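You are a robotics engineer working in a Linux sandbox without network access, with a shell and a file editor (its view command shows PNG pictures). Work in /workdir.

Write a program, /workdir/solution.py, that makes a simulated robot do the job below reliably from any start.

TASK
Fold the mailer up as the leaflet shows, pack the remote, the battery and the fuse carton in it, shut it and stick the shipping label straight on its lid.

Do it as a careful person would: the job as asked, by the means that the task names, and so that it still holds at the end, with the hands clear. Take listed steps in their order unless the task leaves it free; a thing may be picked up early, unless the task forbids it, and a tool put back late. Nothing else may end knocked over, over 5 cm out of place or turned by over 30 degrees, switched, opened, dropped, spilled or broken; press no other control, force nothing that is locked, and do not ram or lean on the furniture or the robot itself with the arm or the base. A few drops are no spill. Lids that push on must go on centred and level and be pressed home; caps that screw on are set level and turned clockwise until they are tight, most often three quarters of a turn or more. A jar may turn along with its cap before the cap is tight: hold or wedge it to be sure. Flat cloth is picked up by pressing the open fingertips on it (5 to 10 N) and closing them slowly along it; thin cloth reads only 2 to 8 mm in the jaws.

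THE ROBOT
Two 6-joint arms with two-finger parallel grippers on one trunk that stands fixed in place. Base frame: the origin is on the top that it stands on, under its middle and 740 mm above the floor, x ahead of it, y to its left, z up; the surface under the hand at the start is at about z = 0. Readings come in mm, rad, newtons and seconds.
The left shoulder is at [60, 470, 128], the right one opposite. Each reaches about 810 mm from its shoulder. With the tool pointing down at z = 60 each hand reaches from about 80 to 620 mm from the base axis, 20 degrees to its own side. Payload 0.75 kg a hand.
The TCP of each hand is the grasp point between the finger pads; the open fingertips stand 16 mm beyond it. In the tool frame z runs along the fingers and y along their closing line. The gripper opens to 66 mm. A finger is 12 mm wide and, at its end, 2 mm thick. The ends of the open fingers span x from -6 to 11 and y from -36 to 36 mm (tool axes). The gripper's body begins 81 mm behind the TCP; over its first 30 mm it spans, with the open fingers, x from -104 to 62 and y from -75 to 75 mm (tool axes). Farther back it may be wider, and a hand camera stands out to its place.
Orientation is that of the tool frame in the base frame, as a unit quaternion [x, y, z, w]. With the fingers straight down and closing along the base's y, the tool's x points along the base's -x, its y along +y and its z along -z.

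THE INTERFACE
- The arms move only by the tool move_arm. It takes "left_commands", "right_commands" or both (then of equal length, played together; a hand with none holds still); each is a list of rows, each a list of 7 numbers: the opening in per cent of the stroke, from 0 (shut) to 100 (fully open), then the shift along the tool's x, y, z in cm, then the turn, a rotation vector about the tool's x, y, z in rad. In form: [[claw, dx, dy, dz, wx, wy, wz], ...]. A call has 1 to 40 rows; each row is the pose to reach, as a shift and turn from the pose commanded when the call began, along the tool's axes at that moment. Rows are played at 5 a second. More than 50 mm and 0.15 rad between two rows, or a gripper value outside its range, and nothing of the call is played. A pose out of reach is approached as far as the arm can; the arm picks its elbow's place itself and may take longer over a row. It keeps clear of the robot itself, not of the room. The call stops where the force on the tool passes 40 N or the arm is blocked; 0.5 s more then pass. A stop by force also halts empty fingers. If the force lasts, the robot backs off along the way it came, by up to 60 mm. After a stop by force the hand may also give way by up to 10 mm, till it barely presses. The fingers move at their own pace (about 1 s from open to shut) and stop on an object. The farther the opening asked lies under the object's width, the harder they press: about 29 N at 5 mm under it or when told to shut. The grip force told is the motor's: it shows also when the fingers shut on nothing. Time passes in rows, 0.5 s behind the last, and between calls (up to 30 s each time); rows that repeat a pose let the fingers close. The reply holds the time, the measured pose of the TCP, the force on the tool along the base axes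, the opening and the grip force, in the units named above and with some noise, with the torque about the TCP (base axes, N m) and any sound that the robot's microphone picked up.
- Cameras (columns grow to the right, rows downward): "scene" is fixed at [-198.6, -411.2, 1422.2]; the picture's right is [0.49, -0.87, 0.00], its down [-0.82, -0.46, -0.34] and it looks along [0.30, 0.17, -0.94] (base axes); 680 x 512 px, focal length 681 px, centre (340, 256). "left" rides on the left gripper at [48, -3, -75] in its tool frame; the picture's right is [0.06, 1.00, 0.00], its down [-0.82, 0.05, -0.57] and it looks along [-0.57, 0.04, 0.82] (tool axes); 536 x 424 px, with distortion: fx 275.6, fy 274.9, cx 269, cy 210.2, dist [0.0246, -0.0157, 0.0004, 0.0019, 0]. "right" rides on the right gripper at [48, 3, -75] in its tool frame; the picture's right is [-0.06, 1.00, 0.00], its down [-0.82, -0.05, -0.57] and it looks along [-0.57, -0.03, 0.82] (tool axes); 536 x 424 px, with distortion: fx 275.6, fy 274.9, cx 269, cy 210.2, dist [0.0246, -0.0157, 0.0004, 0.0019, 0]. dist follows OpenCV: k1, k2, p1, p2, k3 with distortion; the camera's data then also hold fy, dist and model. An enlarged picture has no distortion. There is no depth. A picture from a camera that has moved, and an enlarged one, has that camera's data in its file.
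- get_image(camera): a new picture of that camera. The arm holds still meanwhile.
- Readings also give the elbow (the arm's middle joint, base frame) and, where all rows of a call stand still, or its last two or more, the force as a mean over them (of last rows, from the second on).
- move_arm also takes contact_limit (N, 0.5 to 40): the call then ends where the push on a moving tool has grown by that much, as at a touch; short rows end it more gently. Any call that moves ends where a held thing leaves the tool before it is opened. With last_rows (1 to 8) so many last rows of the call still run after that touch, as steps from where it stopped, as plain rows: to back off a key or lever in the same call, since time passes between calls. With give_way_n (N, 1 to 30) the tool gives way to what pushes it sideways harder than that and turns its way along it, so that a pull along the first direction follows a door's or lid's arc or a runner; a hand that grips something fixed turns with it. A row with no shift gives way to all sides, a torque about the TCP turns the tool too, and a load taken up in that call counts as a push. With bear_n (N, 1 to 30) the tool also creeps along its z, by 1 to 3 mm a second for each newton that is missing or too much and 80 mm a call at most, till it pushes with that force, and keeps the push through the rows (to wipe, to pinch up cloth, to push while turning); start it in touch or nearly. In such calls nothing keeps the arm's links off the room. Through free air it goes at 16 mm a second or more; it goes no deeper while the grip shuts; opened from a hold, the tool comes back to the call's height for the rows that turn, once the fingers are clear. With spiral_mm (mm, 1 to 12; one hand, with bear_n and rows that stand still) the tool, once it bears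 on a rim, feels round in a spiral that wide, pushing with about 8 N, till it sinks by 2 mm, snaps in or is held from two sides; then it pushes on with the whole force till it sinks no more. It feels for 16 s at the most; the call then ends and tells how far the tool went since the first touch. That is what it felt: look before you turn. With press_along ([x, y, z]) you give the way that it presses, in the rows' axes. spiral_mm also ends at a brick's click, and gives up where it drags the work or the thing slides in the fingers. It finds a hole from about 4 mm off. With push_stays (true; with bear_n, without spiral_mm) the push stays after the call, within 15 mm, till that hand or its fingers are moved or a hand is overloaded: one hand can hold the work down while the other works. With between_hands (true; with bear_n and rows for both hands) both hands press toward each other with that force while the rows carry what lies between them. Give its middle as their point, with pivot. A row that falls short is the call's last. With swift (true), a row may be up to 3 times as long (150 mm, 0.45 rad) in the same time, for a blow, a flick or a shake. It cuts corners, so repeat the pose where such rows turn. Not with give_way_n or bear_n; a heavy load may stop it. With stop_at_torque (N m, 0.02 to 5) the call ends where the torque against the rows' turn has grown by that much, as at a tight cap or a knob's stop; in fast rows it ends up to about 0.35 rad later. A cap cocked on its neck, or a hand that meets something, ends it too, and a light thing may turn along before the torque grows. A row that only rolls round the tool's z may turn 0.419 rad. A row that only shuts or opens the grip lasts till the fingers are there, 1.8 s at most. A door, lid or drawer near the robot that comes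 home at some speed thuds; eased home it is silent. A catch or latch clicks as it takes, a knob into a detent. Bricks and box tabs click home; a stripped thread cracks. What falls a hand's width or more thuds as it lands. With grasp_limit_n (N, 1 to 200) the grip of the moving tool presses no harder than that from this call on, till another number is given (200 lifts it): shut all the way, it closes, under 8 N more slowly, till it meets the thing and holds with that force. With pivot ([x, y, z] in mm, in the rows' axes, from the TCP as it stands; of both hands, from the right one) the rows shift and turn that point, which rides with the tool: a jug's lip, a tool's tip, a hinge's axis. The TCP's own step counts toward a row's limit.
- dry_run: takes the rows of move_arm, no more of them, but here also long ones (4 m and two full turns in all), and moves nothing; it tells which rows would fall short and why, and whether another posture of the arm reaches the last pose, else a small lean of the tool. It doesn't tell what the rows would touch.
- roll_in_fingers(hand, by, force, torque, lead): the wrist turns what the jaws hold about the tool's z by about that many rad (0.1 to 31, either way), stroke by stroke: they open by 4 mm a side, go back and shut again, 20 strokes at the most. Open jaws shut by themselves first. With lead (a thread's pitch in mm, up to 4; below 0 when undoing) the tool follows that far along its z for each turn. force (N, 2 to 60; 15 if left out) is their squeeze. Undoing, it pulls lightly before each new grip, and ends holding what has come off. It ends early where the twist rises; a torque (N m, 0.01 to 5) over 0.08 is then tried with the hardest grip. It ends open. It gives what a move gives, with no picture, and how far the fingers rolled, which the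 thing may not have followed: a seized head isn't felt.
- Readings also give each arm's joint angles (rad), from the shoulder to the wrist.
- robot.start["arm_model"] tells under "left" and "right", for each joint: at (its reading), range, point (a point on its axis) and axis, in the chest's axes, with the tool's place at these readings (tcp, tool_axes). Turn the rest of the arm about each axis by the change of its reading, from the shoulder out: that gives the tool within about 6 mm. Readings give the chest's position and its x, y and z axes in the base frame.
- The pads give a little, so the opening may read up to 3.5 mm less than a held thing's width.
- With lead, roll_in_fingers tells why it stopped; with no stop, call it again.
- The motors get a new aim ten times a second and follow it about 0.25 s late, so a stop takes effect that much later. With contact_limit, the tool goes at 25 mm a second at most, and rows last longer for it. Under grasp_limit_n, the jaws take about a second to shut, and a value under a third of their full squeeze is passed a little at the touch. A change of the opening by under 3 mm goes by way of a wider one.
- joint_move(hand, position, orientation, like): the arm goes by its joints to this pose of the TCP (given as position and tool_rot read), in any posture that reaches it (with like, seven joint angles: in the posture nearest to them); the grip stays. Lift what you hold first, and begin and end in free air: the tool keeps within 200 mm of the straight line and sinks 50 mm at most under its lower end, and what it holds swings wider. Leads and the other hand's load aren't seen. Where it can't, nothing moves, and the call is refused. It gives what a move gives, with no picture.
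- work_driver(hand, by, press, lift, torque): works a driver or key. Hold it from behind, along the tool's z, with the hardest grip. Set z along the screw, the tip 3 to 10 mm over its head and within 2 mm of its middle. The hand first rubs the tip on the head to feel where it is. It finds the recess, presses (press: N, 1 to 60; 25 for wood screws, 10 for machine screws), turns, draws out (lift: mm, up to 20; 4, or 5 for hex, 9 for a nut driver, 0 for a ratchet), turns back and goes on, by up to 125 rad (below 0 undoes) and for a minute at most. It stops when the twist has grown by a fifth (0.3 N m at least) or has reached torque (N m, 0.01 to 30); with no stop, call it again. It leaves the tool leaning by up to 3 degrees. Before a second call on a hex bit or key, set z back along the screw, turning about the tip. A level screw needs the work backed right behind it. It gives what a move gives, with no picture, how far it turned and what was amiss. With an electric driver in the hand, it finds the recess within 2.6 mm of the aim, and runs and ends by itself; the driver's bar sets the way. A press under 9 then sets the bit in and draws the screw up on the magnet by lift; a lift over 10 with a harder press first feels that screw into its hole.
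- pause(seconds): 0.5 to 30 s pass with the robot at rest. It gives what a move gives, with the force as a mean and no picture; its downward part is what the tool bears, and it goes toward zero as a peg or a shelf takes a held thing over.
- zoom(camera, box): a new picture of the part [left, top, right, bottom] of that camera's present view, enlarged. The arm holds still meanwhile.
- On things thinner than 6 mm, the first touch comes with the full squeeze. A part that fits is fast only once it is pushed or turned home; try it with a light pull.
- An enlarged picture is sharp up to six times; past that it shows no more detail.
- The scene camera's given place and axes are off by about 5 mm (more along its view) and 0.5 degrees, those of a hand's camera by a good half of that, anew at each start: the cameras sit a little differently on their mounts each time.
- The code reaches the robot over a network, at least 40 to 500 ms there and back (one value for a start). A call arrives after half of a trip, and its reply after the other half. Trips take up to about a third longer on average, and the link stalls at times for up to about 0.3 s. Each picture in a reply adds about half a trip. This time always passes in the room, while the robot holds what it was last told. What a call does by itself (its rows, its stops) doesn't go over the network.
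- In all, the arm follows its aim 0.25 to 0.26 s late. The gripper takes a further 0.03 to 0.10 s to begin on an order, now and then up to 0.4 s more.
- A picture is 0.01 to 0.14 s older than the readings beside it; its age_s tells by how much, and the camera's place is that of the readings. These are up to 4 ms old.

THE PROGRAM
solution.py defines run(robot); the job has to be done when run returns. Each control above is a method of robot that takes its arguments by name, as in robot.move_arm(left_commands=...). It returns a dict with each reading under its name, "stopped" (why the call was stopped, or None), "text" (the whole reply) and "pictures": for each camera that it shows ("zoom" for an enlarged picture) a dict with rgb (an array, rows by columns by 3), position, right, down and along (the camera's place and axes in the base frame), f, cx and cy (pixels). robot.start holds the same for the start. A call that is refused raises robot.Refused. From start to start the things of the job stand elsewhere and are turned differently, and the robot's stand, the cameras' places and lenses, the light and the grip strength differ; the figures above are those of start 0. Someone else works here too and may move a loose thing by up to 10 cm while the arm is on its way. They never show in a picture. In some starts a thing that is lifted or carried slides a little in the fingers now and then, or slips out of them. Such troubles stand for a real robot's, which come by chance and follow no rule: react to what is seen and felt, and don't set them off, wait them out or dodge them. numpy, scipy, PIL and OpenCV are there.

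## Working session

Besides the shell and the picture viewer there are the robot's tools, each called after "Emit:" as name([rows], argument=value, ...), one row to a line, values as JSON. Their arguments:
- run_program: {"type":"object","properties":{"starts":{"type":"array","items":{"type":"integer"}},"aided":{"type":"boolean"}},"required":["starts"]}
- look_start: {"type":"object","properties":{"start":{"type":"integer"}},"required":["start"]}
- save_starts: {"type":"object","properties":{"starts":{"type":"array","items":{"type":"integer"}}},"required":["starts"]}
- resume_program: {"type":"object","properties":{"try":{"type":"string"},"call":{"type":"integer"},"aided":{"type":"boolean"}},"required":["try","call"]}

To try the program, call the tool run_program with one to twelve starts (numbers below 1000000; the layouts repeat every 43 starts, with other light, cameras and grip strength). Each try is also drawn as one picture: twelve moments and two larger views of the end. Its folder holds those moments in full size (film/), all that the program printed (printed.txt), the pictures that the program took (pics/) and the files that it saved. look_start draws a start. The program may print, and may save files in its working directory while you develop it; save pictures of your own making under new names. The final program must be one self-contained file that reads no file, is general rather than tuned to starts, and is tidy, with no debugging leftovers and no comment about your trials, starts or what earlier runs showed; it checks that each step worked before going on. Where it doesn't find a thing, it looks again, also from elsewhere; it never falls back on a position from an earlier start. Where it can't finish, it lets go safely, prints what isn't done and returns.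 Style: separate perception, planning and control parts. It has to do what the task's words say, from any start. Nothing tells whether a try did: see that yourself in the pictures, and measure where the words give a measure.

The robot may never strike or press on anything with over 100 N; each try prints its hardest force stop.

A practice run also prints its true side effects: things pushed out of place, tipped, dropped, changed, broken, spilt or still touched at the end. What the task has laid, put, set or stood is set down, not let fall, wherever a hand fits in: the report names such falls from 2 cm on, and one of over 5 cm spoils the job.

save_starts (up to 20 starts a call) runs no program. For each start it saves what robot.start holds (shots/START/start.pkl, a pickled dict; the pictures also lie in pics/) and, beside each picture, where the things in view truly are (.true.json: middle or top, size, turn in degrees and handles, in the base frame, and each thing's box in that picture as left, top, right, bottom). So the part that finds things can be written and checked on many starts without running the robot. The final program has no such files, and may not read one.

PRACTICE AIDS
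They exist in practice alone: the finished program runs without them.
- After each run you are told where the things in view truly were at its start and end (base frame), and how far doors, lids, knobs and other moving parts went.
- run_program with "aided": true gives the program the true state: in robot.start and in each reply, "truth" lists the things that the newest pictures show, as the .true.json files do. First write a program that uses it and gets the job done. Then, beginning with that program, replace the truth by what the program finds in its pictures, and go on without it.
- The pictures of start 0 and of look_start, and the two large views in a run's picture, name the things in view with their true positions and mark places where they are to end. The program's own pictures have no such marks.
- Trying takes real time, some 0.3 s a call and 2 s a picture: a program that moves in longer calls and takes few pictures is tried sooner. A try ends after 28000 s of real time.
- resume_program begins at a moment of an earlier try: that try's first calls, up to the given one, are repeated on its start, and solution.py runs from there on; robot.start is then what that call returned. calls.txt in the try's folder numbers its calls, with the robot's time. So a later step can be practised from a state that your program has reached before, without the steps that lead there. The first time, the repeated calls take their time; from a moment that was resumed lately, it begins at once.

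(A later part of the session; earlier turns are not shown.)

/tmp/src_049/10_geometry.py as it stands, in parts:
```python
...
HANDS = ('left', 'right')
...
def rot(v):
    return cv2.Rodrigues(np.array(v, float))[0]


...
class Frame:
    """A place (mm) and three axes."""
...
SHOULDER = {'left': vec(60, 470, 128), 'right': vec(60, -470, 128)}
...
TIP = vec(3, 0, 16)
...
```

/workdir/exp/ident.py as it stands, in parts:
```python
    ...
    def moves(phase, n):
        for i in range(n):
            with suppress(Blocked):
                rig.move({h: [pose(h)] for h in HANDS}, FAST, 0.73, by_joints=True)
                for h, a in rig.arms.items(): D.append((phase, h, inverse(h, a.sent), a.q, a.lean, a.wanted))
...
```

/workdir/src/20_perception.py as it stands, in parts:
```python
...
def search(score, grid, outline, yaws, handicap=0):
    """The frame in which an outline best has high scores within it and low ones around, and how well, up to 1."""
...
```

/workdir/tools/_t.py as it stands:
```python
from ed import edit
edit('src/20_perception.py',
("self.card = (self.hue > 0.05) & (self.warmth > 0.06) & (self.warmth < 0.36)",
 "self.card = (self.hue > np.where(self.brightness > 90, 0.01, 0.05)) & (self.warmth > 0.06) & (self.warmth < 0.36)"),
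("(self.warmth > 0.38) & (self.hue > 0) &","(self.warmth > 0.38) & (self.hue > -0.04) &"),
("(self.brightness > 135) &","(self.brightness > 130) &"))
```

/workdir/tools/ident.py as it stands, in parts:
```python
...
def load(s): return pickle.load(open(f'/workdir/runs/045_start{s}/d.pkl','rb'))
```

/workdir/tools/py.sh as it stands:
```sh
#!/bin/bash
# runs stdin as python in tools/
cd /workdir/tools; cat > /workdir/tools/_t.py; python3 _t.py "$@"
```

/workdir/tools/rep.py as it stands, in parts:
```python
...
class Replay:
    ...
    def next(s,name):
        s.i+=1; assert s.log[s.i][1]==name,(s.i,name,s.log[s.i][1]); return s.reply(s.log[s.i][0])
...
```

```bash
cd /workdir && cat src/30_planning.py; head -22 runs/052_start301/out.txt | cut -c1-200
```

```text
# ======================================================================
# Planning: ways for the hands, and the room that they need
# ======================================================================
JOINT_LOW, JOINT_HIGH = vec(-3.0, -1.7, -3.0, -2.95, 0.2, -2.95), vec(3.0, 1.2, 2.95, 2.95, 2.15, 2.95)
REACH = 600
AMPLE = 14  # mm to spare beyond which more is no better
FAST = 235
DOWN = np.diag([1., -1, -1])
MIRROR = vec(-1, 1, 1)


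class Way:
    """A point on a hand's way: its frame, the opening in mm, and the force in N to push with."""

    def __init__(self, frame, opening, push=(0, 0, 0)):
        self.frame, self.opening, self.push = frame, opening, vec(*push)

    def but(self, up=0, opening=None, push=(0, 0, 0)):
        return Way(self.frame.shifted(UP * up), self.opening if opening is None else opening, push)

    def placed(self, frame):
        return Way(frame @ self.frame, self.opening, frame.R @ self.push)

    def on_side_of(self, hand):
        if hand == 'right':
            return self
        return Way(Frame(self.frame.p * MIRROR, MIRROR[:, None] * self.frame.R * (1, -1, 1)), self.opening, self.push * MIRROR)

    def points(self):
        return self.frame(np.concatenate([GRIPPER_WIRE, *both_fingers(FINGER_WIRE, self.opening)]))


def hand_axes(lean, camera):
    """The axes of a hand that leans toward (x, y) by so many degrees, with its camera on the side of this bearing."""
    return rot(vec(-lean[1], lean[0], 0) * DEG) @ rot_z(camera * DEG) @ DOWN


def way(point, lean=(0, 0), camera=0, opening=0, finger=(0, 0), push=(0, 0, 0)):
    """The way that puts the middle of the fingertips at a point, or else the tip that lies toward `finger`."""
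    R = hand_axes(lean, camera)
    return Way(Frame(vec(*point) - R[:, 1] * np.sign(R[:2, 1] @ finger) * opening / 2, R), opening, push)


HOME = way((230, 15, 250), (10, 0), 0, STROKE)
BESIDE = way((170, -70, 150), (10, -4), 0, 40)


class Plan:
    """A step's moves in the mailer's frame. The worker's and the helper's ways each have +u on their own side."""

    def __init__(self, hand, done=()):
        self.hand, self.moves, self.result, self.done = hand, [], {}, set(done)
        self.worker = self.helper = self.pin = HOME

    def go(self, worker=(), helper=(), brace=0, **how):
        """Adds a move. With `brace`, the helper leans against that share of the worker's push."""
        if brace:
            helper = [self.pin.but(push=self.pin.push + brace * w.push * (1, -1, 0)) for w in worker]
        self.worker, self.helper = [self.worker, *worker][-1], [self.helper, *helper][-1]
        ways = {hand: [w.on_side_of(hand) for w in ways]
                for hand, ways in ((self.hand, worker), (OTHER[self.hand], helper)) if ways}
        self.moves.append((ways, how))

    def hold(self, spot, force):
        """The helper, from above this spot, pins it down."""
        self.pin = spot.but(push=spot.push - UP * force)
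        self.go(helper=[spot.but(12)], learn=0.4)
        self.go(helper=[spot.but(push=self.pin.push * share) for share in (0, 0.5, 1)], speed=50, within=9)

    def leave(self, worker=(), helper=()):
        self.go([*worker, HOME], [*helper, HOME], speed=FAST)

    def expect(self, angles):
        self.result.update(as_seen_by(self.hand, angles))

    def ways(self):
        return {hand: [w for ways, _ in self.moves for w in ways.get(hand, ())] for hand in HANDS}


def pose_of(frame):
    return vec(*frame.p[:2], frame.yaw)


def carried(points, poses):
    """The points as each pose (x, y, yaw) on the table carries them."""
    flat = (points[:, 0] + 1j * points[:, 1]) * np.exp(1j * poses[:, 2:]) + poses[:, :1] + 1j * poses[:, 1:2]
    return np.stack(np.broadcast_arrays(flat.real, flat.imag, points[:, 2]), -1)


def undersides(points, cell=12):
    """Of the points over each small square of the table, the lowest."""
    points = points[points[:, 2].argsort()]
    return points[np.unique((points[:, :2] // cell) @ (1, 1000), return_index=True)[1]]


def swept(ways):
    return undersides(np.concatenate([w.points() for some in ways.values() for w in some]))


def arm_points(hand, w):
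    """Points on a hand and along the middle of its arm."""
    q = inverse(hand, w.frame @ Frame(-TIP))
    elbow = SHOULDER[hand] + rot_z(q[0]) @ rot_y(q[1] + CRANK)[:, 2] * UPPER_ARM
    return np.r_[w.points(), np.linspace(SHOULDER[hand], elbow, 6), np.linspace(elbow, w.frame(-TIP - UP * WRIST_TO_TCP), 8)]


def arms_meet(hand, ways, other_way):
    """Whether an arm on these ways comes too near the other."""
    other = arm_points(OTHER[hand], other_way)
    return any(cdist(arm_points(hand, w), other).min() < 85 for w in ways)


def reach_slack(ways, poses=np.zeros((1, 3))):
    """For each pose of the ways' frame, about how many mm the arms have to spare in reach and joint range."""
    slack = np.full(len(poses), np.inf)
    for hand, some in ways.items():
        frames = [w.frame @ Frame(-TIP) for w in some]
        tcp = Frame(carried(np.array([f.p for f in frames]), poses), rot_z(poses[:, 2:]) @ np.array([f.R for f in frames]))
        q, wrist = inverse(hand, tcp), tcp.p - tcp.R[..., 2] * WRIST_TO_TCP - SHOULDER[hand]
        q = np.unwrap(q, axis=1)
        slack = np.min([slack, REACH - np.linalg.norm(wrist, axis=-1).max(1),
                        150 * np.minimum(q - JOINT_LOW, JOINT_HIGH - q).min((1, 2))], 0)
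    return slack


class Room:
    """What stands on the table: for each thing its height and every place's distance from it."""
    MARGIN = 12

    def __init__(self, things=()):
        self.things = dict(things)

    def adding(self, name, covered, height):
        outside, inside = (cv2.distanceTransform(mask.astype('u1'), cv2.DIST_L2, 5) for mask in (~covered, covered))
        return Room({**self.things, name: (height, (np.minimum(outside, 1000) - inside) * MAP_STEP)})

    def without(self, *names):
        return Room({name: thing for name, thing in self.things.items() if name not in names})

    def only(self, *names):
        return Room({name: self.things[name] for name in names if name in self.things})

    def gaps(self, points):
        cells = np.moveaxis(map_cells(points), -1, 0)[::-1]
        gaps = np.full(points.shape[:-1], 500.0)
        for height, distance in self.things.values():
            near = points[..., 2] < height + 60
            found = map_coordinates(distance, cells[:, near], order=1, mode='nearest')
            gaps[near] = np.minimum(gaps[near], np.maximum(found, points[near][:, 2] - height))
        return gaps

    def cleared(self, way):
        """The way, shifted no more than it takes to keep the hand off things."""
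        if self.gaps(way.points()).min() > self.MARGIN:
            return way
        shifts = corners(np.arange(-75, 76, 15), np.arange(-75, 76, 15), [0])
        gaps = np.minimum(self.gaps(way.points() + shifts[:, None]).min(1), self.MARGIN)
        return way.placed(Frame(shifts[np.argmax(gaps - np.linalg.norm(shifts, axis=1) / 2)]))

    def slack(self, ways, poses=np.zeros((1, 3)), also=np.zeros((0, 3))):
        """For each pose of the ways' frame, the mm to spare for the arms, and for further points that go along."""
        gaps = self.gaps(carried(undersides(np.r_[swept(ways), also]), poses)).min(1)
        return np.minimum(gaps - self.MARGIN, reach_slack(ways, poses))


def fixtures(clear, mailer, items, label):
    """The room without the loose things: whatever is neither clear table nor one of them counts as tall."""
    known = clear | map_area(mailer.frame(SLABS['blank'].points), 25) | map_area(feeder_outline(label), 40) | map_discs(BASES, 175)
    for name, frame in items.items():
        known |= map_area(frame(rectangle(ITEMS[name])), 30)
    tall = cv2.morphologyEx((~known).astype('u1'), cv2.MORPH_OPEN, np.ones((7, 7))) > 0
    room = Room().adding('tall', tall | map_discs([MAST], 50), 1000)
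    for name, radius, height in (('plates', 117, 25), ('bases', 108, 140), ('shoulders', 96, 200), ('upper arms', 68, 380)):
        room = room.adding(name, map_discs(BASES, radius), height)
    return room


def furnish(room, items, label):
    room = room.adding('feeder', map_area(feeder_outline(label)) | map_area(label(rectangle(LABEL))), FEEDER[2])
    for name, frame in items.items():
        room = room.adding(name, map_area(frame(rectangle(ITEMS[name]))), ITEMS[name][2])
    return room


# ---- Where the mailer should stand, and how it gets there
BEST_STATION = vec(300, 0, -90 * DEG)
STATIONS = BEST_STATION + corners(np.arange(-60, 61, 15), np.arange(-165, 166, 15), np.arange(-35, 36, 7) * DEG)


def coming_steps(mailer, count=9):
    """For each of the next steps, the ways to choose from, and points on the mailer as it should be by then."""
    for later in range(count):
        plans = next_plans(mailer)
        if later and next_step(mailer)[0] is break_side:
            del plans[1:]
        if plans:
            yield [plan.ways() for plan in plans], mailer.points()
            mailer = mailer.changed(None, plans[0].result, plans[0].done)


def best_station(room, steps):
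    """The pose with room for the first of the steps and, as far as can be, for those after it."""
    poses = STATIONS
    score = -np.linalg.norm((poses - BEST_STATION) * (1, 1, 300), axis=1) / 40
    for later, (choices, points) in enumerate(steps):
        slack = np.minimum(np.max([room.slack(ways, poses, points) for ways in choices], 0), AMPLE)
        if later:
            score += 0.8 ** later * (np.maximum(slack, 0) + 20 * (slack > 3))
        else:
            good = slack > slack.max() - 8
            poses, score = poses[good], (score + 2 * slack)[good]
    return poses[score.argmax()]


def slide_path(room, mailer, goal):
    """Poses that take the mailer to the goal, well clear of what is fixed and if possible of the items."""
    start, middle = pose_of(mailer.frame), vec(0, 50, 0)
    points = undersides(mailer.points(), 20) - middle
    fixed, loose = room.without(*ITEMS), room.only(*ITEMS)
    turn, tries = wrap(goal[2] - start[2]), []
    for by in [turn] + [turn - np.sign(turn) * 2 * np.pi] * int(abs(turn) > 2):
        ends = np.array([start, (*goal[:2], start[2] + by)])
        ends[:, :2] = carried(middle[None], ends)[:, 0, :2]
        share = np.linspace(0, 1, 12 + int(abs(by) * 9))
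        waves = np.sin(np.pi * share[:, None] * np.arange(1, 6))

        def path(x):
            return np.linspace(*ends, len(share)) + waves @ x.reshape(-1, 3) / (1, 1, 250)

        def misfit(x):
            moved = carried(points, path(x))
            return np.r_[np.maximum(30 - fixed.gaps(moved).min(1), 0), 0.1 * np.maximum(30 - loose.gaps(moved).min(1), 0),
                         0.2 * (np.diff(path(x), axis=0) * (1, 1, 250)).ravel()]

        fit = least_squares(misfit, np.zeros(15), x_scale=30, max_nfev=20)
        tries.append((fit.cost, path(fit.x)))
    poses = min(tries, key=lambda t: t[0])[1]
    return np.c_[carried(-middle[None], poses)[:, 0, :2], poses[:, 2]]


# Inner corners of the flat mailer: where a fingertip is set down, and where it then lodges.
NOOKS = {'behind': ((164, 75, 0), (153.5, 64.5, 0)), 'before': ((164, -75, 0), (153.5, -64.5, 0)),
         'tuck': ((101, 254, 0), (90, 246, 0)), 'thumb': ((0, -137, 0), (0, -123, 0))}
NOOK_PAIRS = [('behind', 'before'), ('tuck', 'before'), ('behind', 'thumb'), ('tuck', 'thumb')]


def arms_apart(tips):
    """For rows of places of both hands, how far each is from the other arm, seen from above."""
    gaps = []
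    for hand in HANDS:
        arm, to = ((tips[h] - SHOULDER[hand])[:, :2] for h in (hand, OTHER[hand]))
        share = np.clip((arm * to).sum(1) / (arm * arm).sum(1), 0, 1)
        gaps.append(np.linalg.norm(to - arm * share[:, None], axis=1))
    return np.min(gaps, 0)


def run_length(slack):
    """The last index up to which there is room, and the least slack till then."""
    end = np.argmax(np.r_[slack, -1] < 0) - 1
    return end, slack[:end + 1].min(initial=AMPLE)


def nook_posture(room, hand, track):
    """The axes in which a hand can follow a nook farthest, and its slack along the track."""
    options = []
    x, y, _ = SHOULDER[hand] - track[:12, 1].mean(0)
    # A fingertip that is pushed outward over the table digs in when it is near its shoulder.
    outward = (track[:, 1] - SHOULDER[hand])[:, :2] @ (1, 1j)
    heading = np.diff(np.r_[track[:1, 0], track[:, 1]], axis=0)[:, :2] @ (1, 1j)
    glide = np.abs(outward) - 305 * np.cos(np.angle(heading / outward))
    for lean, veer, camera in product((16, 5), (0, -35, 35), (90, -90)):
        bearing = np.arctan2(y, x) / DEG + veer
        tip = way((0, 0, 0), rot_z(bearing * DEG)[:2, 0] * lean, bearing + camera)
        slack = np.min([glide, *(room.slack({hand: [tip]}, track[:, lodged]) for lodged in (0, 1))], 0)
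        options.append((run_length(slack), tip.frame.R, slack))
    return max(options, key=lambda option: option[0])[1:]


def cage(room, path):
    """How far along the path two fingertips in facing nooks can take the flat mailer, and the moves for that."""
    tracks = {(nook, s): carried(np.array(NOOKS[nook]) * (s, 1, 1), path) for nook, s in product(NOOKS, (1, -1))}
    postures = {(hand, nook): nook_posture(room, hand, tracks[nook]) for hand, nook in product(HANDS, tracks)}

    def merit(nooks):
        apart = arms_apart({hand: tracks[nook][:, 1] for hand, nook in nooks.items()})
        return run_length(np.min([apart - 195, *(postures[pair][1] for pair in nooks.items())], 0))

    def tip(hand, i, lodged, push=(0, 0, 0)):
        return Way(Frame(tracks[nooks[hand]][i, lodged], postures[hand, nooks[hand]][0]), 0, push)

    def entering(hand):
        outside, lodged = tracks[nooks[hand]][0]
        drag = 4.3 * unit(lodged - outside) - 5 * UP
        return ([tip(hand, 0, 0).but(up) for up in (7, 3, 1)] + [tip(hand, 0, 0, -3 * UP)]
                + [tip(hand, 0, 0, drag), tip(hand, 0, 1, drag), pressing(hand, 0)])

    def pressing(hand, i):
        own, other = (tracks[nooks[h]][:, 1] for h in (hand, OTHER[hand]))
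        return tip(hand, i, 1, 3.5 * unit(other[i] - own[i]) + 4.7 * unit(np.gradient(own, axis=0)[i]) * (0 < i < end) - 5 * UP)

    nooks = max((dict(zip(hands, zip(pair, (s, -s)))) for pair, s, hands in product(NOOK_PAIRS, (1, -1), (HANDS, HANDS[::-1]))), key=merit)
    end = merit(nooks)[0]
    return end, [({hand: [tip(hand, 0, 0).but(130)] for hand in HANDS}, dict(speed=FAST, learn=0.5, by_joints=True)),
                 ({hand: [tip(hand, 0, 0).but(16)] for hand in HANDS}, dict(speed=FAST, learn=0.4)),
                 ({hand: entering(hand) for hand in HANDS}, dict(speed=35)),
                 ({hand: [pressing(hand, i) for i in range(1, end + 1)] for hand in HANDS}, dict(speed=90)),
                 ({hand: [tip(hand, end, 1).but(up) for up in (0, 3, 8, 130)] for hand in HANDS}, {})]


def tow(room, mailer, path):
    """The path's end, and the moves that take the mailer there by its standing front wall."""
    options = []
    for hand in HANDS:
        def grip(i, angle, up, opening):
            return wall_grip(angle, 40).but(up, opening).on_side_of(hand).placed(on_table(*path[i]))

        front, aside = mailer.angles['front'], BESIDE.on_side_of(hand)
        moves = [([aside.placed(mailer.frame), grip(0, front, 45, 40), grip(0, front, 0, 40)], dict(speed=FAST, learn=0.3)),
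                 ([grip(0, 88, 0, 20)], {}), ([grip(0, 88, 0, 0)], {}),
                 ([grip(i, 88, 1, 0) for i in range(len(path))], dict(speed=80, turn=0.25)),
                 ([grip(-1, 88, 0, 30)], {}), ([grip(-1, 88, 45, 30), aside.placed(on_table(*path[-1]))], dict(speed=FAST))]
        options.append((room.slack({hand: [w for ways, _ in moves for w in ways]})[0], [({hand: ways}, how) for ways, how in moves]))
    return len(path) - 1, max(options, key=lambda option: option[0])[1]


calib 10 / 10 (284,-94,45.4) gauge (-6,3,0.1)
survey rem err(-1,-2,0.9) bat err(0,2,-1.1) fus err(1,1,-0.1) lab err(0,-2,1.9)
@19 set_up
  slide to [300.  60. -83.]
  #22 saw remote err(1,0,0.3)
  #24 saw remote err(1,0,0.2)
  park remote (297,417,-45.7)
  #36 saw fuse carton err(-1,1,-0.4)
  #38 saw fuse carton err(-0,1,-0.3)
  park fuse carton (389,391,4.8)
   >> 52 ['stopped in row 22 (right hand): the force on the tool passed its limit at 40 N (the readings are from after the stop); the commanded pose is now the m']
  #58 125s (404,-41,40.9) d(94,45,94.9) F-3 B-7 L4 T23 oR112 rR9 iR-26 beR-32 feR-15 wR-5 rL-6 iL-18 beL9 feL-14 wL3 ERR(84,25,37.3) B-7 T23 oR112 rR9 iR-26 beR-32 feR-15 beL9 doubt0.17
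  #62 160s (321,-71,3.5) d(-0,0,0.0) L-3 beL-3
  #70 190s (302,61,-82.4) d(-1,2,0.6) beL0
calib 8 / 8 (302,62,-82.4) gauge (1,-6,0.0)
@82 raise_front
  by right slack 24
  #96 248s (304,63,-82.9) d(-1,3,-0.5) F85 iR-3 feR-9 feL-9
@96 raise_back
  by left slack 31
  #116 304s (305,63,-81.9) d(0,1,1.0) F80 B81 L2 T-10 wL11
@116 fold_ears
```

```bash
cd /workdir && cat tools/mv.sh; awk '$1>=33 && $1<=40' runs/052_start323/moves.txt | cut -c1-260 | head -30; grep -n "^ *#\?3[3-9] " runs/052_start323/moves.txt | cut -c1-260 | head -30
```

```text
#!/bin/bash
# mv.sh run_start from to [parts regex]
awk -v a=$2 -v b=$3 '/^#/{n=substr($1,2)+0; if(n>=a&&n<=b)print}' /workdir/runs/$1/moves.txt | python3 -c "
import sys,re
for l in sys.stdin:
    a,b=l.split('|'); a=re.sub(r'-?\d+\.\d*',lambda m:str(round(float(m[0]))),a); a=re.sub(r' \d+s \w*:',' :',a).replace(' ]',']')
    print(a.strip(),'|',*re.findall(r'\[.*\] \S+',b.replace(',','')),*re.findall(r'\b(?:${4:-[a-zA-Z]+})-?\d+',b))"
23:#33 51s withdraw:2117 l[-168 -143 219] e[0. 0.4 -1.1] F[-5 -1 -4] w57 | [288, 51, 2] -89 t0 
24:#34 54s go_home:2031 l[-229 14 251] e[0.5 -0.9 1.2] F[-1 -2 -2] w66 r[231 15 251] e[0.7 0.2 1.2] F[1 -1 0] w66 | [288, 51, 2] -89 t0 
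25:#35 60s slide l[-164 -74 131] e[0.3 0.6 1.2] F[5 3 1] w0 r[163 76 130] e[-1. 0.7 -0.2] F[-2 -1 2] w0 | [288, 51, 2] -89 t0 
26:#36 62s slide l[-166 -75 14] e[-1.9 0.1 -2.3] F[2 0 3] w0 r[162 73 17] e[-2.2 -1.8 0.9] F[-2 1 3] w0 | [288, 51, 2] -89 t0 
28:#37 64s slide l[-160 -71 1] e[0. 0. 0.] F[1 2 -1] w0 r[162 71 1] e[0. 0. 0.] F[0 -1 5] w0 | [288, 51, 2] -89 t0 
```

```bash
cd /workdir && tools/py.sh <<'E'
from rep import *
import re
res=[]
for d in sorted(glob.glob('/workdir/runs/04[0-9]_*')+glob.glob('/workdir/runs/05*')):
    try: log=pickle.load(open(d+'/log.pkl','rb'))[0]
    except Exception as e: continue
    byn={e[0]:e for e in log}
    ns=[int(l.split()[0][1:]) for l in open(d+'/moves.txt') if l[0]=='#' and l.split()[2].startswith('slide')]
    for n in ns:
        e=byn.get(n)
        if not e or e[1]!='move_arm' or n-1 not in byn: continue
        prev=next(byn[k][3] for k in range(n-1,-1,-1) if k in byn and 'left_position' in byn[k][3])
        m=re.search(r'stopped in row (\d+) \((\w+) hand\): the force',e[3]['text'])
        for h in HANDS:
            rows=np.array(e[2][h+'_commands']); T=Frame(prev[h+'_position'],Rotation.from_quat(prev[h+'_tool_rot']).as_matrix())
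            P=np.array([T(TIP)]+[(T@Frame(r[1:4]*10,rot(r[4:])))(TIP) for r in rows])
            if P[-1,2]>15 or P[0,2]>30 or rows[-1,0]>1: continue
            out=(P-SHOULDER[h])[:,:2]@(1,1j); hd=np.diff(P[:,:2],axis=0)@(1,1j)
            ratio=np.where((np.abs(hd)>2)&(P[1:,2]<P[:,2].min()+8),272*np.cos(np.angle(hd/out[1:]))/np.abs(out[1:]),0)
            if m and m[2]==h:
                k=int(m[1])-1; res.append((ratio[max(k-3,0):k+1].max(),f'{d[-12:]} #{n} {h} STOP row {k+1}/{len(rows)} r={abs(out[k]):.0f} {(ratio[max(k-3,0):k+1]*100).round()} {"enter" if P[0,2]>P[-1,2]+8 else "carry"}'))
            elif not m: res.append((ratio.max(),f'{d[-12:]} #{n} {h} ok r={abs(out[ratio.argmax()]):.0f} n={int((ratio>.75).sum())} {"enter" if P[0,2]>P[-1,2]+8 else "carry"}'))
res.sort(reverse=True)
print(len(res))
for r,s in res:
    if r>0.76 or 'STOP' in s: print(f'{r:.2f}',s)
E
```

```text
Traceback (most recent call last):
  File "/workdir/tools/_t.py", line 15, in <module>
    rows=np.array(e[2][h+'_commands']); T=Frame(prev[h+'_position'],Rotation.from_quat(prev[h+'_tool_rot']).as_matrix())
                  ~~~~^^^^^^^^^^^^^^^
TypeError: 'NoneType' object is not subscriptable
```

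```bash
cd /workdir && cat exp/dev2.py
```

```text
# ---------------- development only ----------------
import pickle, os, sys, time, types, traceback
np.set_printoptions(precision=1, suppress=True, linewidth=200)
TRUE_NAMES = {'front': 'front wall', 'back': 'back wall', 'lid': 'lid', 'tuck': 'tuck flap'}
for _s, _w in ((1, 'right'), (-1, 'left')):
    for _k, _n in (('outer', 'outer wall'), ('rim', 'wall top'), ('inner', 'inner wall'), ('back ear', 'back ear'), ('front ear', 'front ear'), ('wing', 'lid wing')):
        TRUE_NAMES[_k, _s] = f'{_w} {_n}'
def short(n): return n[0].upper() if isinstance(n, str) else ''.join(w[0] for w in n[0].split()) + ('R' if n[1] > 0 else 'L')
def fmt(A, lim=2.5): return ' '.join(f'{short(n)}{a:.0f}' for n, a in A.items() if abs(a) > lim)
def fpose(F): return f'({F.p[0]:.0f},{F.p[1]:.0f},{F.yaw / DEG:.1f})'
def start_no(): return int(re.search(r'start(\d+)', os.getcwd())[1])
def true_angles(T):
    A = {}
    if 'mailer' in T and T['mailer']['tilt'] < 2:
        R = rot_z(T['mailer']['yaw'] * DEG)
        for n, child, sign in (('front', 'front ear', -1), ('back', 'back ear', 1), ('lid', 'wing', 1)):
            for s in (1, -1):
                t = T.get('mailer ' + TRUE_NAMES[child, s])
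                if t: a = np.array(t['axis']) @ R * -s * sign; A[n] = np.arctan2(a[2], a[1] * sign) / DEG; A[n] += 360 * (A[n] < -90)
        if 'mailer back wall' in T: A['back'] = T['mailer back wall']['now']
        if 'lid' in A:
            if 'back' in A: A['lid'] -= A['back']
            elif 'mailer lid' in T: A['back'] = A['lid'] - T['mailer lid']['now']
            else: del A['lid']
    return {**A, **{n: T['mailer ' + w]['now'] for n, w in TRUE_NAMES.items() if 'mailer ' + w in T}}
def chain_known(n, A): n = PANELS[n][0]; return n == 'floor' or (n in A and chain_known(n, A))
def true_pose(T, A):
    P, Q = [], []
    for n, w in TRUE_NAMES.items():
        if 'mailer ' + w in T and chain_known(n, A):
            u, v = PANELS[n][1]
            if not isinstance(n, str): v = {'back ear': 95, 'front ear': -95, 'wing': 186}.get(n[0], 0)
            P.append(panel_frame(n, A)((u, v, 1.5))[:2]); Q.append(T['mailer ' + w]['pivot'][:2])
    if 'mailer' in T:
        t = T['mailer']; F = on_table(*t['centre'][:2], t['yaw'] * DEG)
        for u in (-60, 60): P.append((u, 0)); Q.append(F((u, 0, 0))[:2])
    if len(P) < 2: return None
    P, Q = np.array(P) @ (1, 1j), np.array(Q) @ (1, 1j)
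    a = np.angle(((Q - Q.mean()) * (P - P.mean()).conj()).sum()); c = Q.mean() - P.mean() * np.exp(1j * a)
    return on_table(c.real, c.imag, a)
class Spy:
    def __init__(s, robot):
        s._r, s.start, s.Refused, s.n, s.log, s.t = robot, robot.start, robot.Refused, 0, [], 0
        s.T, s.fresh, s.G = {}, {}, None; s.keep('start', {}, robot.start)
    def keep(s, name, k, r):
        new = {t['name']: t for t in r.get('truth') or []}
        if name == 'move_arm': s.fresh = {}
        s.T.update(new); s.fresh.update(new); s.t = r.get('time_s', s.t); s.last = r if 'left_force' in r else s.last
        pics = {c: {a: b for a, b in p.items() if a != 'rgb'} for c, p in r['pictures'].items()} if name in ('start', 'get_image', 'zoom') else {}
        s.log.append((s.n, name, k if name != 'move_arm' else None, {**{a: r[a] for a in r if a != 'pictures'}, 'pictures': pics}))
    def __getattr__(s, name):
        def f(**k):
            try: r = getattr(s._r, name)(**k)
            except s.Refused as e: say('   REFUSED', name, str(e)[:150]); raise
            s.n += 1; s.keep(name, k, r)
            if name in ('move_arm', 'pause', 'joint_move'):
                extra = [l[:150] for l in r['text'].split('\n') if l and not l.startswith(('left_', 'right_', 'chest', 'time_s', 'left joints', 'right joints', 'stops so far'))]
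                if extra: say('   >>', s.n, extra)
            if name == 'dry_run' and 'short' in r['text']: say('   dry', s.n, r['text'][28:130])
            return r
        return f
def say(*a):
    print(*a, file=OUT, flush=True); print(*a, file=MOVES, flush=True)
def caller():
    f = sys._getframe(2)
    while f.f_code.co_name in ('hold', 'leave', 'swing'): f = f.f_back
    return f'{f.f_code.co_name}:{f.f_lineno}'
TAGS, DATA = {}, []
_go, _move, _perform, _look, _real_fit = Plan.go, Rig.move, Rig.perform, Rig.look, fit_mailer
def go(p, *a, **k): _go(p, *a, **k); TAGS[id(p.moves[-1][1])] = (p.moves[-1], caller())
def move(rig, ways, *a, tag=None, **k):
    tag = tag or caller()
    try: _move(rig, ways, *a, **k)
    finally:
        M = JOB.mailer.frame if JOB.mailer else Frame(); o = f'#{SPY.n} {SPY.t:.0f}s {tag}'
        for h in ways:
            arm = rig[h]; o += f' {h[0]}{M.local(arm.frame.p).round().astype(int)} e{(M.R.T @ (arm.frame.p - arm.aim.frame.p))} F{(M.R.T @ SPY.last[h + "_force"]).round().astype(int)} w{arm.width:.0f}'
        t, lab = SPY.fresh.get('mailer'), SPY.fresh.get('shipping label')
        if lab and re.search('label|peel|stick', tag): o += f" LAB{M.local(SPY.G(lab['centre'])).round().astype(int)} y{wrap(lab['yaw'] * DEG - M.yaw) / DEG:.0f} t{lab['tilt']} {lab['foot_top_z']}".replace('.0', '')
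        print(re.sub(r'\[ ', '[', re.sub(' +', ' ', o)), '|', f"{t['centre']} {t['yaw']:.0f} t{t['tilt']}".replace('.0', '') if t else '', fmt(true_angles(SPY.fresh)), file=MOVES, flush=True)
def perform(rig, moves, frame=Frame()):
    return _perform(rig, [(ways, dict(how, tag=TAGS.get(id(how), (0, 'slide'))[1])) for ways, how in moves], frame)
def look(rig, hand):
    v = _look(rig, hand); v.n = SPY.n
    DATA.append(('view', SPY.n, hand, v.frame, v.q, rig[hand].mount, rig[hand].width, caller())); return v
Plan.go, Rig.move, Rig.perform, Rig.look = go, move, perform, look
def full_truth(guess):
    A = true_angles(SPY.fresh); F = true_pose(SPY.fresh, A)
    return guess.changed(SPY.G @ F, A) if F and SPY.G else None
def fit_mailer(views, expected, before):
    t = time.process_time(); got, doubt = _real_fit(views, expected, before); true = full_truth(got)
    DATA.append(('mailer', [v.n for v in views], *(m and m.changed() for m in (expected, before, true, got)), set(true_angles(SPY.fresh))))
    o = f'  #{SPY.n} {SPY.t:.0f}s {fpose(got.frame)} d{fpose(expected.frame.inverse() @ got.frame)} ' + fmt({n: a for n, a in got.angles.items() if max(abs(a - before.angles[n]), abs(a - expected.angles[n])) > 2.5}, -1)
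    if true:
        D, bad = true.frame.inverse() @ got.frame, fmt({n: a - true.angles[n] for n, a in got.angles.items() if n[0] not in ('rim', 'inner') or abs(a - true.angles[n]) > 9}, 4.5)
        if bad or np.linalg.norm(D.p) > 2 or abs(D.yaw) > 0.015: o += f' ERR{fpose(D)} ' + bad
    say(o + f' doubt{doubt:.2f}' * int(doubt > 0.025)); return got, doubt
def off_truth(name, F):
    t = SPY.T.get('shipping label' if name == 'label' else name)
    if F is None: return 'NONE'
    if not t or not SPY.G: return fpose(F)
    D = (SPY.G @ on_table(*t['centre'][:2], t['yaw'] * DEG)).inverse() @ F
    return 'err' + fpose(on_table(*D.p[:2], D.yaw if name == 'label' else wrap(2 * D.yaw) / 2))
def wrap_call(owner, name, after=None, before=None):
    f = getattr(owner, name) if owner else globals()[name]
    def g(*a, **k):
        if before: before(*a)
        r = f(*a, **k)
        if after: after(r, *a)
        return r
    setattr(owner, name, g) if owner else globals().__setitem__(name, g)
def gauge(r, job, views):
    F = true_pose(SPY.fresh, dict.fromkeys(PANELS, 0))
    if F: SPY.G = job.mailer.frame @ F.inverse()
    say('calib', len(job.rounds[-1]), '/', len(views), fpose(job.mailer.frame), 'gauge', F and fpose(F.inverse() @ job.mailer.frame))
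def checkpoint(tag):
    robot, JOB.rig.robot = JOB.rig.robot, None
    os.makedirs('ck', exist_ok=True); d = {k: v for k, v in JOB.__dict__.items() if not callable(v) or k == 'label'}; d['rig'] = {k: v for k, v in JOB.rig.__dict__.items() if k not in ('scene', 'room')}
    if not os.path.exists('ck/fixed.pkl'):
        sc = View.__new__(View); sc.__dict__.update({k: v for k, v in JOB.rig.scene.__dict__.items() if k in ('focal', 'centre', 'dist', 'frame', 'free')})
        pickle.dump((JOB.fixed, sc), open('ck/fixed.pkl', 'wb'))
    del d['fixed']; pickle.dump((d, SPY.G, SPY.T), open(f'ck/{SPY.n}.pkl', 'wb')); JOB.rig.robot = robot
    say(f'@{SPY.n} {tag}')
def in_box():
    F = true_pose(SPY.T, {})
    return ' '.join(f"{k[:3]}{F.local(t['centre']).round()} {wrap(t['yaw'] * DEG - F.yaw) / DEG:.0f} t{t.get('tilt')}" for k, t in SPY.T.items() if k in (*ITEMS, 'shipping label')).replace('.', '') if F else ''
wrap_call(Job, 'calibrate', gauge)
wrap_call(Job, 'survey', lambda r, j: say('survey', *(n[:3] + ' ' + off_truth(n, F) for n, F in {**j.items, 'label': j.label}.items())))
wrap_call(Job, 'do_step', before=lambda j, step: checkpoint(step.__name__))
wrap_call(Job, 'slide_to', before=lambda j, goal, *a: say('  slide to', goal * (1, 1, 1 / DEG)))
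wrap_call(Job, 'count', before=lambda j, *w: w[-1] in HANDS and say('  by', w[-1], f'slack {j.best_plan(pose_of(j.mailer.frame))[0]:.0f}'))
wrap_call(Job, 'get_clear', before=lambda j: say('  GET CLEAR', j.load and j.load[1]))
for _n in ('set_up', 'pack', 'stick', 'inspect'): wrap_call(Job, _n, (lambda r, j: say('  ', in_box())) if _n == 'pack' else None, lambda j, n=_n: checkpoint(n))
wrap_call(None, 'find_thing', lambda r, v, n, near: say(f'  #{SPY.n} saw', n, off_truth(n, r)))
wrap_call(None, 'parking_place', lambda r, room, n, *a: say('  park', n, fpose(r)))
wrap_call(None, 'label_options', lambda r, *a: say('  label', r and (round(r[0][0]), r[0][1:])))
wrap_call(None, 'find_in_box', lambda r, v, m, n: say('  in box', n, r and fpose(r)))
wrap_call(None, 'nudges', lambda r, room, n, *a: say('  nudge', n, round(r[0][0])))
wrap_call(SLABS['label'], 'fit', lambda r, v, f, *a: (DATA.append(('label', v.n, f, r)), say('  label fit', r and fpose(f.inverse() @ r))))
_run, _Job = run, Job
def limited(count): return lambda j, *w, most=None: count(j, *w, most=min(most or MOST, 3 * MOST + 2))
MOST = 2
def run(robot):
    global SPY, JOB, OUT, MOVES, Job, VARIANT
    mod = sys.modules['sol'] = types.ModuleType('sol')
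    for n, c in list(globals().items()):
        if isinstance(c, type) and c.__module__ in (Spy.__module__, 'sol') and c is not Spy: c.__module__ = 'sol'; setattr(mod, c.__name__, c)
    SPY, OUT, MOVES, t0, VARIANT = Spy(robot), open('out.txt', 'w'), open('moves.txt', 'w'), time.time(), start_no()
    if RESUME:
        globals()['RESUME'] = RESUME[VARIANT] if isinstance(RESUME, dict) else RESUME
        d, SPY.G, SPY.T = pickle.load(open(f'/workdir/runs/{RESUME[0]}/ck/{RESUME[1]}.pkl', 'rb')); SPY.n = RESUME[1]
        JOB, rig = _Job.__new__(_Job), Rig.__new__(Rig); rig.__dict__.update(d['rig']); JOB.__dict__.update(d); JOB.rig, rig.robot = rig, SPY
        JOB.fixed, rig.scene = pickle.load(open(f'/workdir/runs/{RESUME[0]}/ck/fixed.pkl', 'rb')); JOB.tries.clear(); rig.room = JOB.fixed; JOB.__dict__.setdefault('pinch', None)
        for arm in rig.arms.values():
            if not hasattr(arm, 'adrift'): arm.read(robot.start) if 'left_position' in robot.start else arm.read(SPY.pause(seconds=0.5)); arm.adrift, arm.bias = True, np.zeros(6)
    else: JOB = _Job(SPY)
    for n in ('survey', 'set_up', 'fold', 'pack', 'stick', 'inspect'):
        if n not in STAGES: setattr(JOB, n, lambda: None)
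    Job = lambda robot: JOB
    _Job.count = limited(_Job.count)
    try: _run(SPY)
    except Exception: say(*[f'{f.name}:{f.lineno}' for f in traceback.extract_tb(sys.exc_info()[2])[-5:]], repr(sys.exc_info()[1])[:200]); print('CRASH')
    finally:
        Job = _Job
        say(f'END {SPY.t:.0f}s real {time.time() - t0:.0f}s', fmt(true_angles(SPY.T)), '|', in_box())
        pickle.dump((SPY.log, DATA, SPY.G), open('log.pkl', 'wb')); print('\n' * 1990)
RESUME, STAGES = None, 'survey set_up fold pack stick inspect'
```

```bash
cd /workdir && tools/py.sh <<'E'
from rep import *
import re
res=[]
for d in sorted(glob.glob('/workdir/runs/04[0-9]_*')+glob.glob('/workdir/runs/05*')):
    try: log=pickle.load(open(d+'/log.pkl','rb'))[0]
    except Exception as e: continue
    byn={e[0]:e for e in log}
    ns=[int(l.split()[0][1:]) for l in open(d+'/moves.txt') if l[0]=='#' and l.split()[2].startswith('slide')]
    for n in ns:
        e=byn.get(n)
        if not e or e[1]!='move_arm' or n-1 not in byn: continue
        prev=next(byn[k][3] for k in range(n-1,-1,-1) if k in byn and 'left_position' in byn[k][3])
        m=re.search(r'stopped in row (\d+) \((\w+) hand\): the force',e[3]['text'])
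        for h in HANDS:
            P=np.array([Frame(r[h+'_position'],Rotation.from_quat(r[h+'_tool_rot']).as_matrix())(TIP) for r in (prev,e[3])])
            if P[-1,2]>15 or P[0,2]>30 or e[3][h+'_width']>2: continue
            out=(P-SHOULDER[h])[:,:2]@(1,1j); hd=np.diff(P[:,:2],axis=0)[0]@(1,1j)
            ratio=272*np.cos(np.angle(hd/out[1]))/np.abs(out[1]); kind="enter" if P[0,2]>P[-1,2]+8 else "carry"
            if m and m[2]==h: res.append((ratio,f'{d[-12:]} #{n} {h} STOP row {m[1]} r={abs(out[0]):.0f}->{abs(out[1]):.0f} {kind}'))
            elif not m and kind=='enter': res.append((ratio,f'{d[-12:]} #{n} {h} ok r={abs(out[1]):.0f} {kind} F={e[3][h+"_force"]}'))
res.sort(reverse=True)
print(len(res))
for r,s in res:
    if r>0.7 or 'STOP' in s: print(f'{r:.2f}',s)
E
```

```text
188
1.08 051_start299 #52 left STOP row 10 r=233->234 enter
0.90 052_start323 #47 left STOP row 10 r=298->302 enter
0.90 043_start280 #50 left STOP row 9 r=297->300 enter
0.89 052_start323 #87 left STOP row 10 r=299->303 enter
0.89 052_start323 #37 left STOP row 10 r=297->304 enter
0.88 043_start280 #58 left ok r=310 enter F=[-3.8, 3.5, 2.7]
0.87 052_start323 #97 left ok r=312 enter F=[-3.5, 4.9, 2.1]
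0.84 052_start301 #51 right ok r=281 enter F=[-3.2, -4.0, 1.3]
0.83 051_start289 #60 left ok r=309 enter F=[-2.8, 3.6, 0.2]
0.83 043_start266 #49 left ok r=327 enter F=[-1.2, 6.8, -1.1]
0.82 049_start289 #60 left ok r=309 enter F=[-2.8, 3.4, 1.0]
0.82 049_start286 #37 left STOP row 10 r=309->319 enter
0.81 052_start323 #67 left STOP row 10 r=301->303 enter
0.81 049_start249 #23 left ok r=338 enter F=[-0.8, 0.7, 0.6]
0.81 049_start289 #52 right ok r=294 enter F=[-1.2, -2.2, -0.2]
0.81 043_start249 #35 left ok r=338 enter F=[-0.8, 2.3, 0.6]
0.80 042_start249 #35 left ok r=339 enter F=[-2.7, 4.7, 0.8]
0.80 051_start299 #66 left ok r=241 enter F=[-0.3, 2.1, 1.5]
0.77 043_start267 #35 left ok r=297 enter F=[-1.7, 4.4, 0.7]
0.75 051_start289 #52 right ok r=294 enter F=[-0.5, 0.2, -0.7]
0.73 049_start299 #75 left ok r=241 enter F=[-1.1, 1.6, 2.1]
0.73 052_start301 #51 left ok r=349 enter F=[-1.1, 0.9, 0.2]
0.72 040_start190 #55 left ok r=325 enter F=[-4.0, 4.9, 1.0]
0.71 040_start174 #47 left ok r=384 enter F=[-3.1, 4.5, 0.6]
0.70 040_start209 #49 right STOP row 3 r=334->343 carry
0.70 042_start174 #49 left ok r=384 enter F=[-2.8, 4.5, -0.4]
0.53 052_start301 #52 right STOP row 22 r=281->351 carry
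0.38 049_start299 #61 left STOP row 9 r=234->235 enter
```

```bash
cd /workdir && grep -E "^(#|   >> )(30[4-9]|31[0-9]|32[0-2]) " runs/052_start323/moves.txt | cut -c1-150; cat src/36_handling.py | sed -n 1,135p; grep -h "left the tool" runs/0[45]*/out.txt | wc -l
```

```text
#304 712s close_view:2112 l[-250 220 172] e[-2.1 0.6 1.6] F[-4 -7 -3] w66 | [285, 33, 2] -90 t0 F89 B84 L-19 T-15 oR90 rR84 iR96 beR90 feR90 wR88 wL94
#306 714s close_view:2112 l[-247 231 91] e[-1.1 -0.3 1.3] F[2 2 3] w66 | [285, 33, 2] -90 t0 F89 B84 L-18 T-15 oR90 rR84 iR96 beR90 feR90 wR88 beL90 w
#309 716s slide l[-240 252 43] e[0.5 0.3 1.5] F[-5 -11 -2] w66 | [285, 33, 2] -90 t0 F89 B84 L-18 T-15 oR90 rR84 iR96 beR90 feR90 wR88 beL90 wL94
#310 718s slide l[-241 251 7] e[0.3 -0.4 1.2] F[0 3 3] w66 | [285, 33, 2] -90 t0 F89 B84 L-18 T-15 oR90 rR84 iR96 beR90 feR90 wR88 beL90 wL94
#311 720s slide l[-241 251 6] e[0.1 -0.2 0.4] F[2 4 7] w47 | [285, 33, 2] -90 t0 F89 B84 L-18 T-15 oR90 rR84 iR96 beR90 feR90 wR88 beL90 wL94
#312 721s slide l[-241 251 32] e[0.4 -1. -6.5] F[-1 -2 -4] w47 | [285, 33, 2] -90 t0 F89 B84 L-18 T-15 oR90 rR84 iR96 beR90 feR90 wR88 beL90 wL94
#313 724s put_in:2219 l[-313 80 108] e[-0.3 0.5 -1.5] F[3 7 -2] w47 | [285, 33, 2] -90 t0 F89 B84 L-18 T-15 oR90 rR84 wR88 oL90 rL86 iL94 beL90 feL90 
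#314 731s put_in:2220 l[-201 -70 125] e[-0.8 0. -0.4] F[4 3 0] w47 | [285, 33, 2] -90 t0 F89 B84 L-19 rR84 wR88 oL90 rL86 iL94 beL90 feL90 wL94
   >> 315 ['stopped in row 10 (left hand): the held thing left the tool; the commanded pose is now the measured one']
#318 736s put_in:2225 l[-31 2 102] e[-0.1 0.3 -2.1] F[-4 -2 -1] w43 | [283, 33, 2] -89 t0 F89 B84 L-19 rR84 oL90 rL86 iL94 beL90 feL90 wL94
#319 738s put_in:2226 l[-35 2 44] e[-1. 0.1 1.6] F[2 1 2] w43 | [283, 33, 2] -89 t0 F89 B84 L-19 iR96 oL90 rL86 iL94 beL90 feL90 wL94
#320 740s put_in:2227 l[-46 6 26] e[3.2 -3.3 9.4] F[-9 -7 11] w42 | [283, 33, 2] -89 t0 F89 B84 L-19 iR96 oL90 rL86 iL94 beL90 feL90 wL94
#321 741s put_in:2233 l[-46 7 18] e[-0. -2.1 1.8] F[-5 -3 1] w54 | [283, 33, 2] -89 t0 F89 B84 L-19 iR96 oL90 rL86 iL94 beL90 feL90 wL94
#322 744s put_in:2234 l[-201 -72 125] e[-0.8 -1.8 -0.1] F[6 1 1] w54 | [283, 33, 2] -89 t0 F89 B84 L-19 rR84 wR88 oL90 rL86 iL94 beL90 feL90 wL94
# ---- Looking round, and handling the items and the label
SURVEY = [way((250, -150, 260), (5, 0), -90, STROKE), way((165, 0, 165), (25, -20), -35, STROKE), HOME,
          way((160, 40, 160), (15, 15), 35, STROKE), way((270, 70, 270), (5, 0), 90, STROKE)]
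CLOSE_SURVEY = [way((150, -30, 100), (20, -25), -35, STROKE), way((135, 40, 90), (3, -6), -6, STROKE),
                way((160, 130, 120), (15, 28), 35, STROKE), way((190, 20, 100), (31, 5), 0, STROKE), HOME]
WIDE_SURVEY = [way((u, v, 285), camera=camera, opening=STROKE)
               for u, v, camera in ((250, -150, -90), (420, 60, -90), (200, -120, 45), (270, 70, 90))]
FAR_LOOK, CLOSE_LOOK = 170, 90


def near_shoulder(hand, goal, height):
    """A way on the line from the shoulder to the goal, close enough in for the arm to swing round freely."""
    out = (goal.frame.p - SHOULDER[hand])[:2]
    return Way(Frame((*(SHOULDER[hand][:2] + unit(out) * np.clip(np.linalg.norm(out), 270, 330)), height), goal.frame.R), goal.opening)


def with_mailer(room, mailer):
    points = mailer.frame(mailer.points())
    for name, low, high in (('walls', 12, 80), ('lid', 80, 260)):
        some = points[(points[:, 2] > low) & (points[:, 2] <= high)]
        if len(some):
            room = room.adding(name, map_discs(some, 6), some[:, 2].max())
    return room


def item_grip(name, lean):
    return way((0, 0, 6), (0, -lean), 90, ITEMS[name][0] + 16)


def spare(room, hand, ways):
    """The mm to spare for a hand that may come close to things."""
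    return min(room.gaps(swept({hand: ways})).min() - 3, reach_slack({hand: ways})[0])


def best_item_grip(room, name, item, ready=None):
    """The hand for an item, the item's frame turned to suit it, its lean, and the mm to spare. A ready hand is favoured."""
    def merit(option):
        hand, frame, lean, slack = option
        return (min(slack, 16) + min(slack, 60) / 30 - lean / 3 - np.linalg.norm(item.p - SHOULDER[hand]) / 100
                + 7 * (hand == ready and frame is item))

    return max(((hand, frame, lean, spare(room.without(name), hand, [item_grip(name, lean).but(up).placed(frame) for up in (0, 40)]))
                for hand, frame, lean in product(HANDS, (item, item @ HALF_TURN), (10, 19))), key=merit)


def pushes(name, item, hand, quarter, length):
    """Ways in which shut fingers push an item along one of its axes, each with how much it is to be avoided."""
    along, (x, y, _) = (item.R @ rot_z(quarter * np.pi / 2))[:, 0], SHOULDER[hand] - item.p
    for lean, camera, aside in product((-36, -20, 5, 22, 38), (90, 0, -90), (0, -12, 12)):
        start = item.p - along * ITEMS[name][quarter % 2] / 2 + 5 * UP + aside * np.cross(along, UP)
        yield ([way(start + along * by + UP * up, unit((x, y)) * lean, np.arctan2(y, x) / DEG + camera)
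                for by, up in ((-12 - abs(lean) / 2, 45), (-12 - abs(lean) / 2, 0), (length - 5, 0), (length - 15, 45))],
               10 + abs(lean) / 10 + abs(aside))


def tugs(name, item, quarter, length):
    """As pushes, for pinching an item by one end and drawing it along."""
    (width, long, _), end = ITEMS[name], 2 - quarter
    for lean, camera in product((15, 35), (90, -90)) if quarter % 2 else ():
        yield ([way((0, end * (long / 2 - 11 + by), 7 + up), (0, end * lean), camera, width + wider).placed(item)
                for by, up, wider in ((0, 45, 14), (0, 0, 14), *[(0, 0, -5)] * 4, (length, 0, -5), *[(length, 0, 14)] * 4, (length, 45, 14))],
               lean / 10)


def nudges(room, name, item):
    """Moves that bring an item toward where it can be gripped, as (merit, hand, ways, its frame by then), the best first."""
    options, others = [], room.without(name)
    for quarter, length in product(range(4), (60, 110)):
        moved = item.shifted(length * (item.R @ rot_z(quarter * np.pi / 2))[:, 0])
        gain = min(best_item_grip(room, name, moved)[3], 30) - length / 10
        free = others.gaps(moved(along_edges(rectangle(ITEMS[name]), 10)[0])).min()
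        for hand in HANDS:
            for ways, drawback in (*pushes(name, item, hand, quarter, length), *tugs(name, item, quarter, length)):
                slack = spare(others, hand, ways)
                options.append((gain + 3 * min(slack, free, 6) + min(slack, 25) - drawback, hand, ways, moved))
    return sorted(options, key=lambda option: -option[0])


def best_viewpoint(room, hand, point, height, camera):
    """A way from which the hand's camera sees the point clear of the fingers, turned as nearly as can be as asked."""
    def viewpoint(bearing, lean):
        R = hand_axes(unit((SHOULDER[hand] - point)[:2]) * lean, bearing)
        return Way(Frame(point + R @ (0.1 * height + 12, 0, -height), R), STROKE)

    def merit(option):
        return min(room.slack({hand: [viewpoint(*option)]})[0], AMPLE) - abs(option[0] - camera) / 30 - abs(option[1]) / 10

    return viewpoint(*max(product(camera + np.arange(-180, 180, 30), (0, 15, 30, -15, -28)), key=merit))


def parking_place(room, name, hand, item, lean, wanted):
    """A frame for an item that is clear of the points where room is wanted, and can be got to in a straight line."""
    here = pose_of(item)
    poses = here + corners(np.arange(-300, 301, 20), np.arange(-300, 301, 20), np.arange(-60, 61, 30) * DEG)
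    others, outline = room.without(name), along_edges(rectangle(ITEMS[name]), 20)[0]
    ways = {hand: [item_grip(name, lean)]}
    clear = Room().adding('wanted', map_discs(wanted, 12), 100).gaps(carried(outline, poses)).min(1)
    slack = [others.slack(ways, poses, outline), clear - 20]
    slack += [others.slack({hand: [item_grip(name, lean).but(40)]}, here + (poses - here) * share, outline + UP * 40) + 10
              for share in (0.25, 0.5, 0.75)]
    score = np.minimum(np.min(slack, 0), 20) - np.linalg.norm((poses - here) * (1, 1, 40), axis=1) / 25
    return on_table(*poses[score.argmax()])


def packing_place(name, packed):
    """An item's frame in the box: as far as can be from those in it already, or on top of them if there is no room."""
    half = ITEMS[name][0] / 2
    places = np.arange(half - 75, 76 - half)
    spans = [frame(rectangle(ITEMS[other]))[:, 0] for other, frame in packed.items()]
    gaps = np.min([200 - places, *(np.maximum(span.min() - places, places - span.max()) - half for span in spans)], 0)
    return Frame((places[gaps.argmax()], 2, CARD + ITEMS[name][2] * (gaps.max() < 0)))


def packing_ways(name, hand, lean, place):
    """The ways into the box, down to the place, and out. Near a side wall the hand tilts, so that its fingers clear it."""
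    (u, v, _), (width, length, _) = place.p, ITEMS[name]
    tilt = -np.sign(u) * np.interp(abs(u) + width / 2, (52, 75), (0, 18)) * DEG
    put = item_grip(name, lean).but(opening=width - 5).placed(place @ Frame(UP * (0.5 + abs(np.sin(tilt)) * width / 2), rot_y(tilt)))
    over = [Way(Frame(p, put.frame.R), put.opening) for p in ((0.6 * u, -55, 114), (0.6 * u, v, 104))]
    way_in = [way((200, -70, 125), (5, -12), 90, put.opening).on_side_of(hand), *over]
    down = [put.placed(Frame((-0.3 * u, 0, 26))), put.but(8), put]
    # A long item goes against the back wall, to leave room for the tuck flap.
    down.append(put.placed(Frame((0, 7 * (length > 80), 0))))
    loose = down[-1].but(opening=width + 6).placed(Frame((9 * tilt, 0, 0)))
    return way_in, down, [w.but(opening=loose.opening) for w in (loose, down[0], *way_in[::-1])]


LABEL_SPOT = 15, 187, 0
LABEL_GRIPS = {(bend, s * skew, camera) for (bend, skew), s, camera in
               product(((60, 0), (55, 25), (54, 35), (52, 45), (51, 55), (50, 65), (35, 65)), (1, -1), (0, 180))}


def label_pinch(skew):
    """Where on the label the fingers pinch, turned so that the hand comes from -y."""
    return on_table(12 * np.sin(skew * DEG), FEEDER_LIP - 5 - 6 * abs(np.sin(skew * DEG)), skew * DEG)
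12
```

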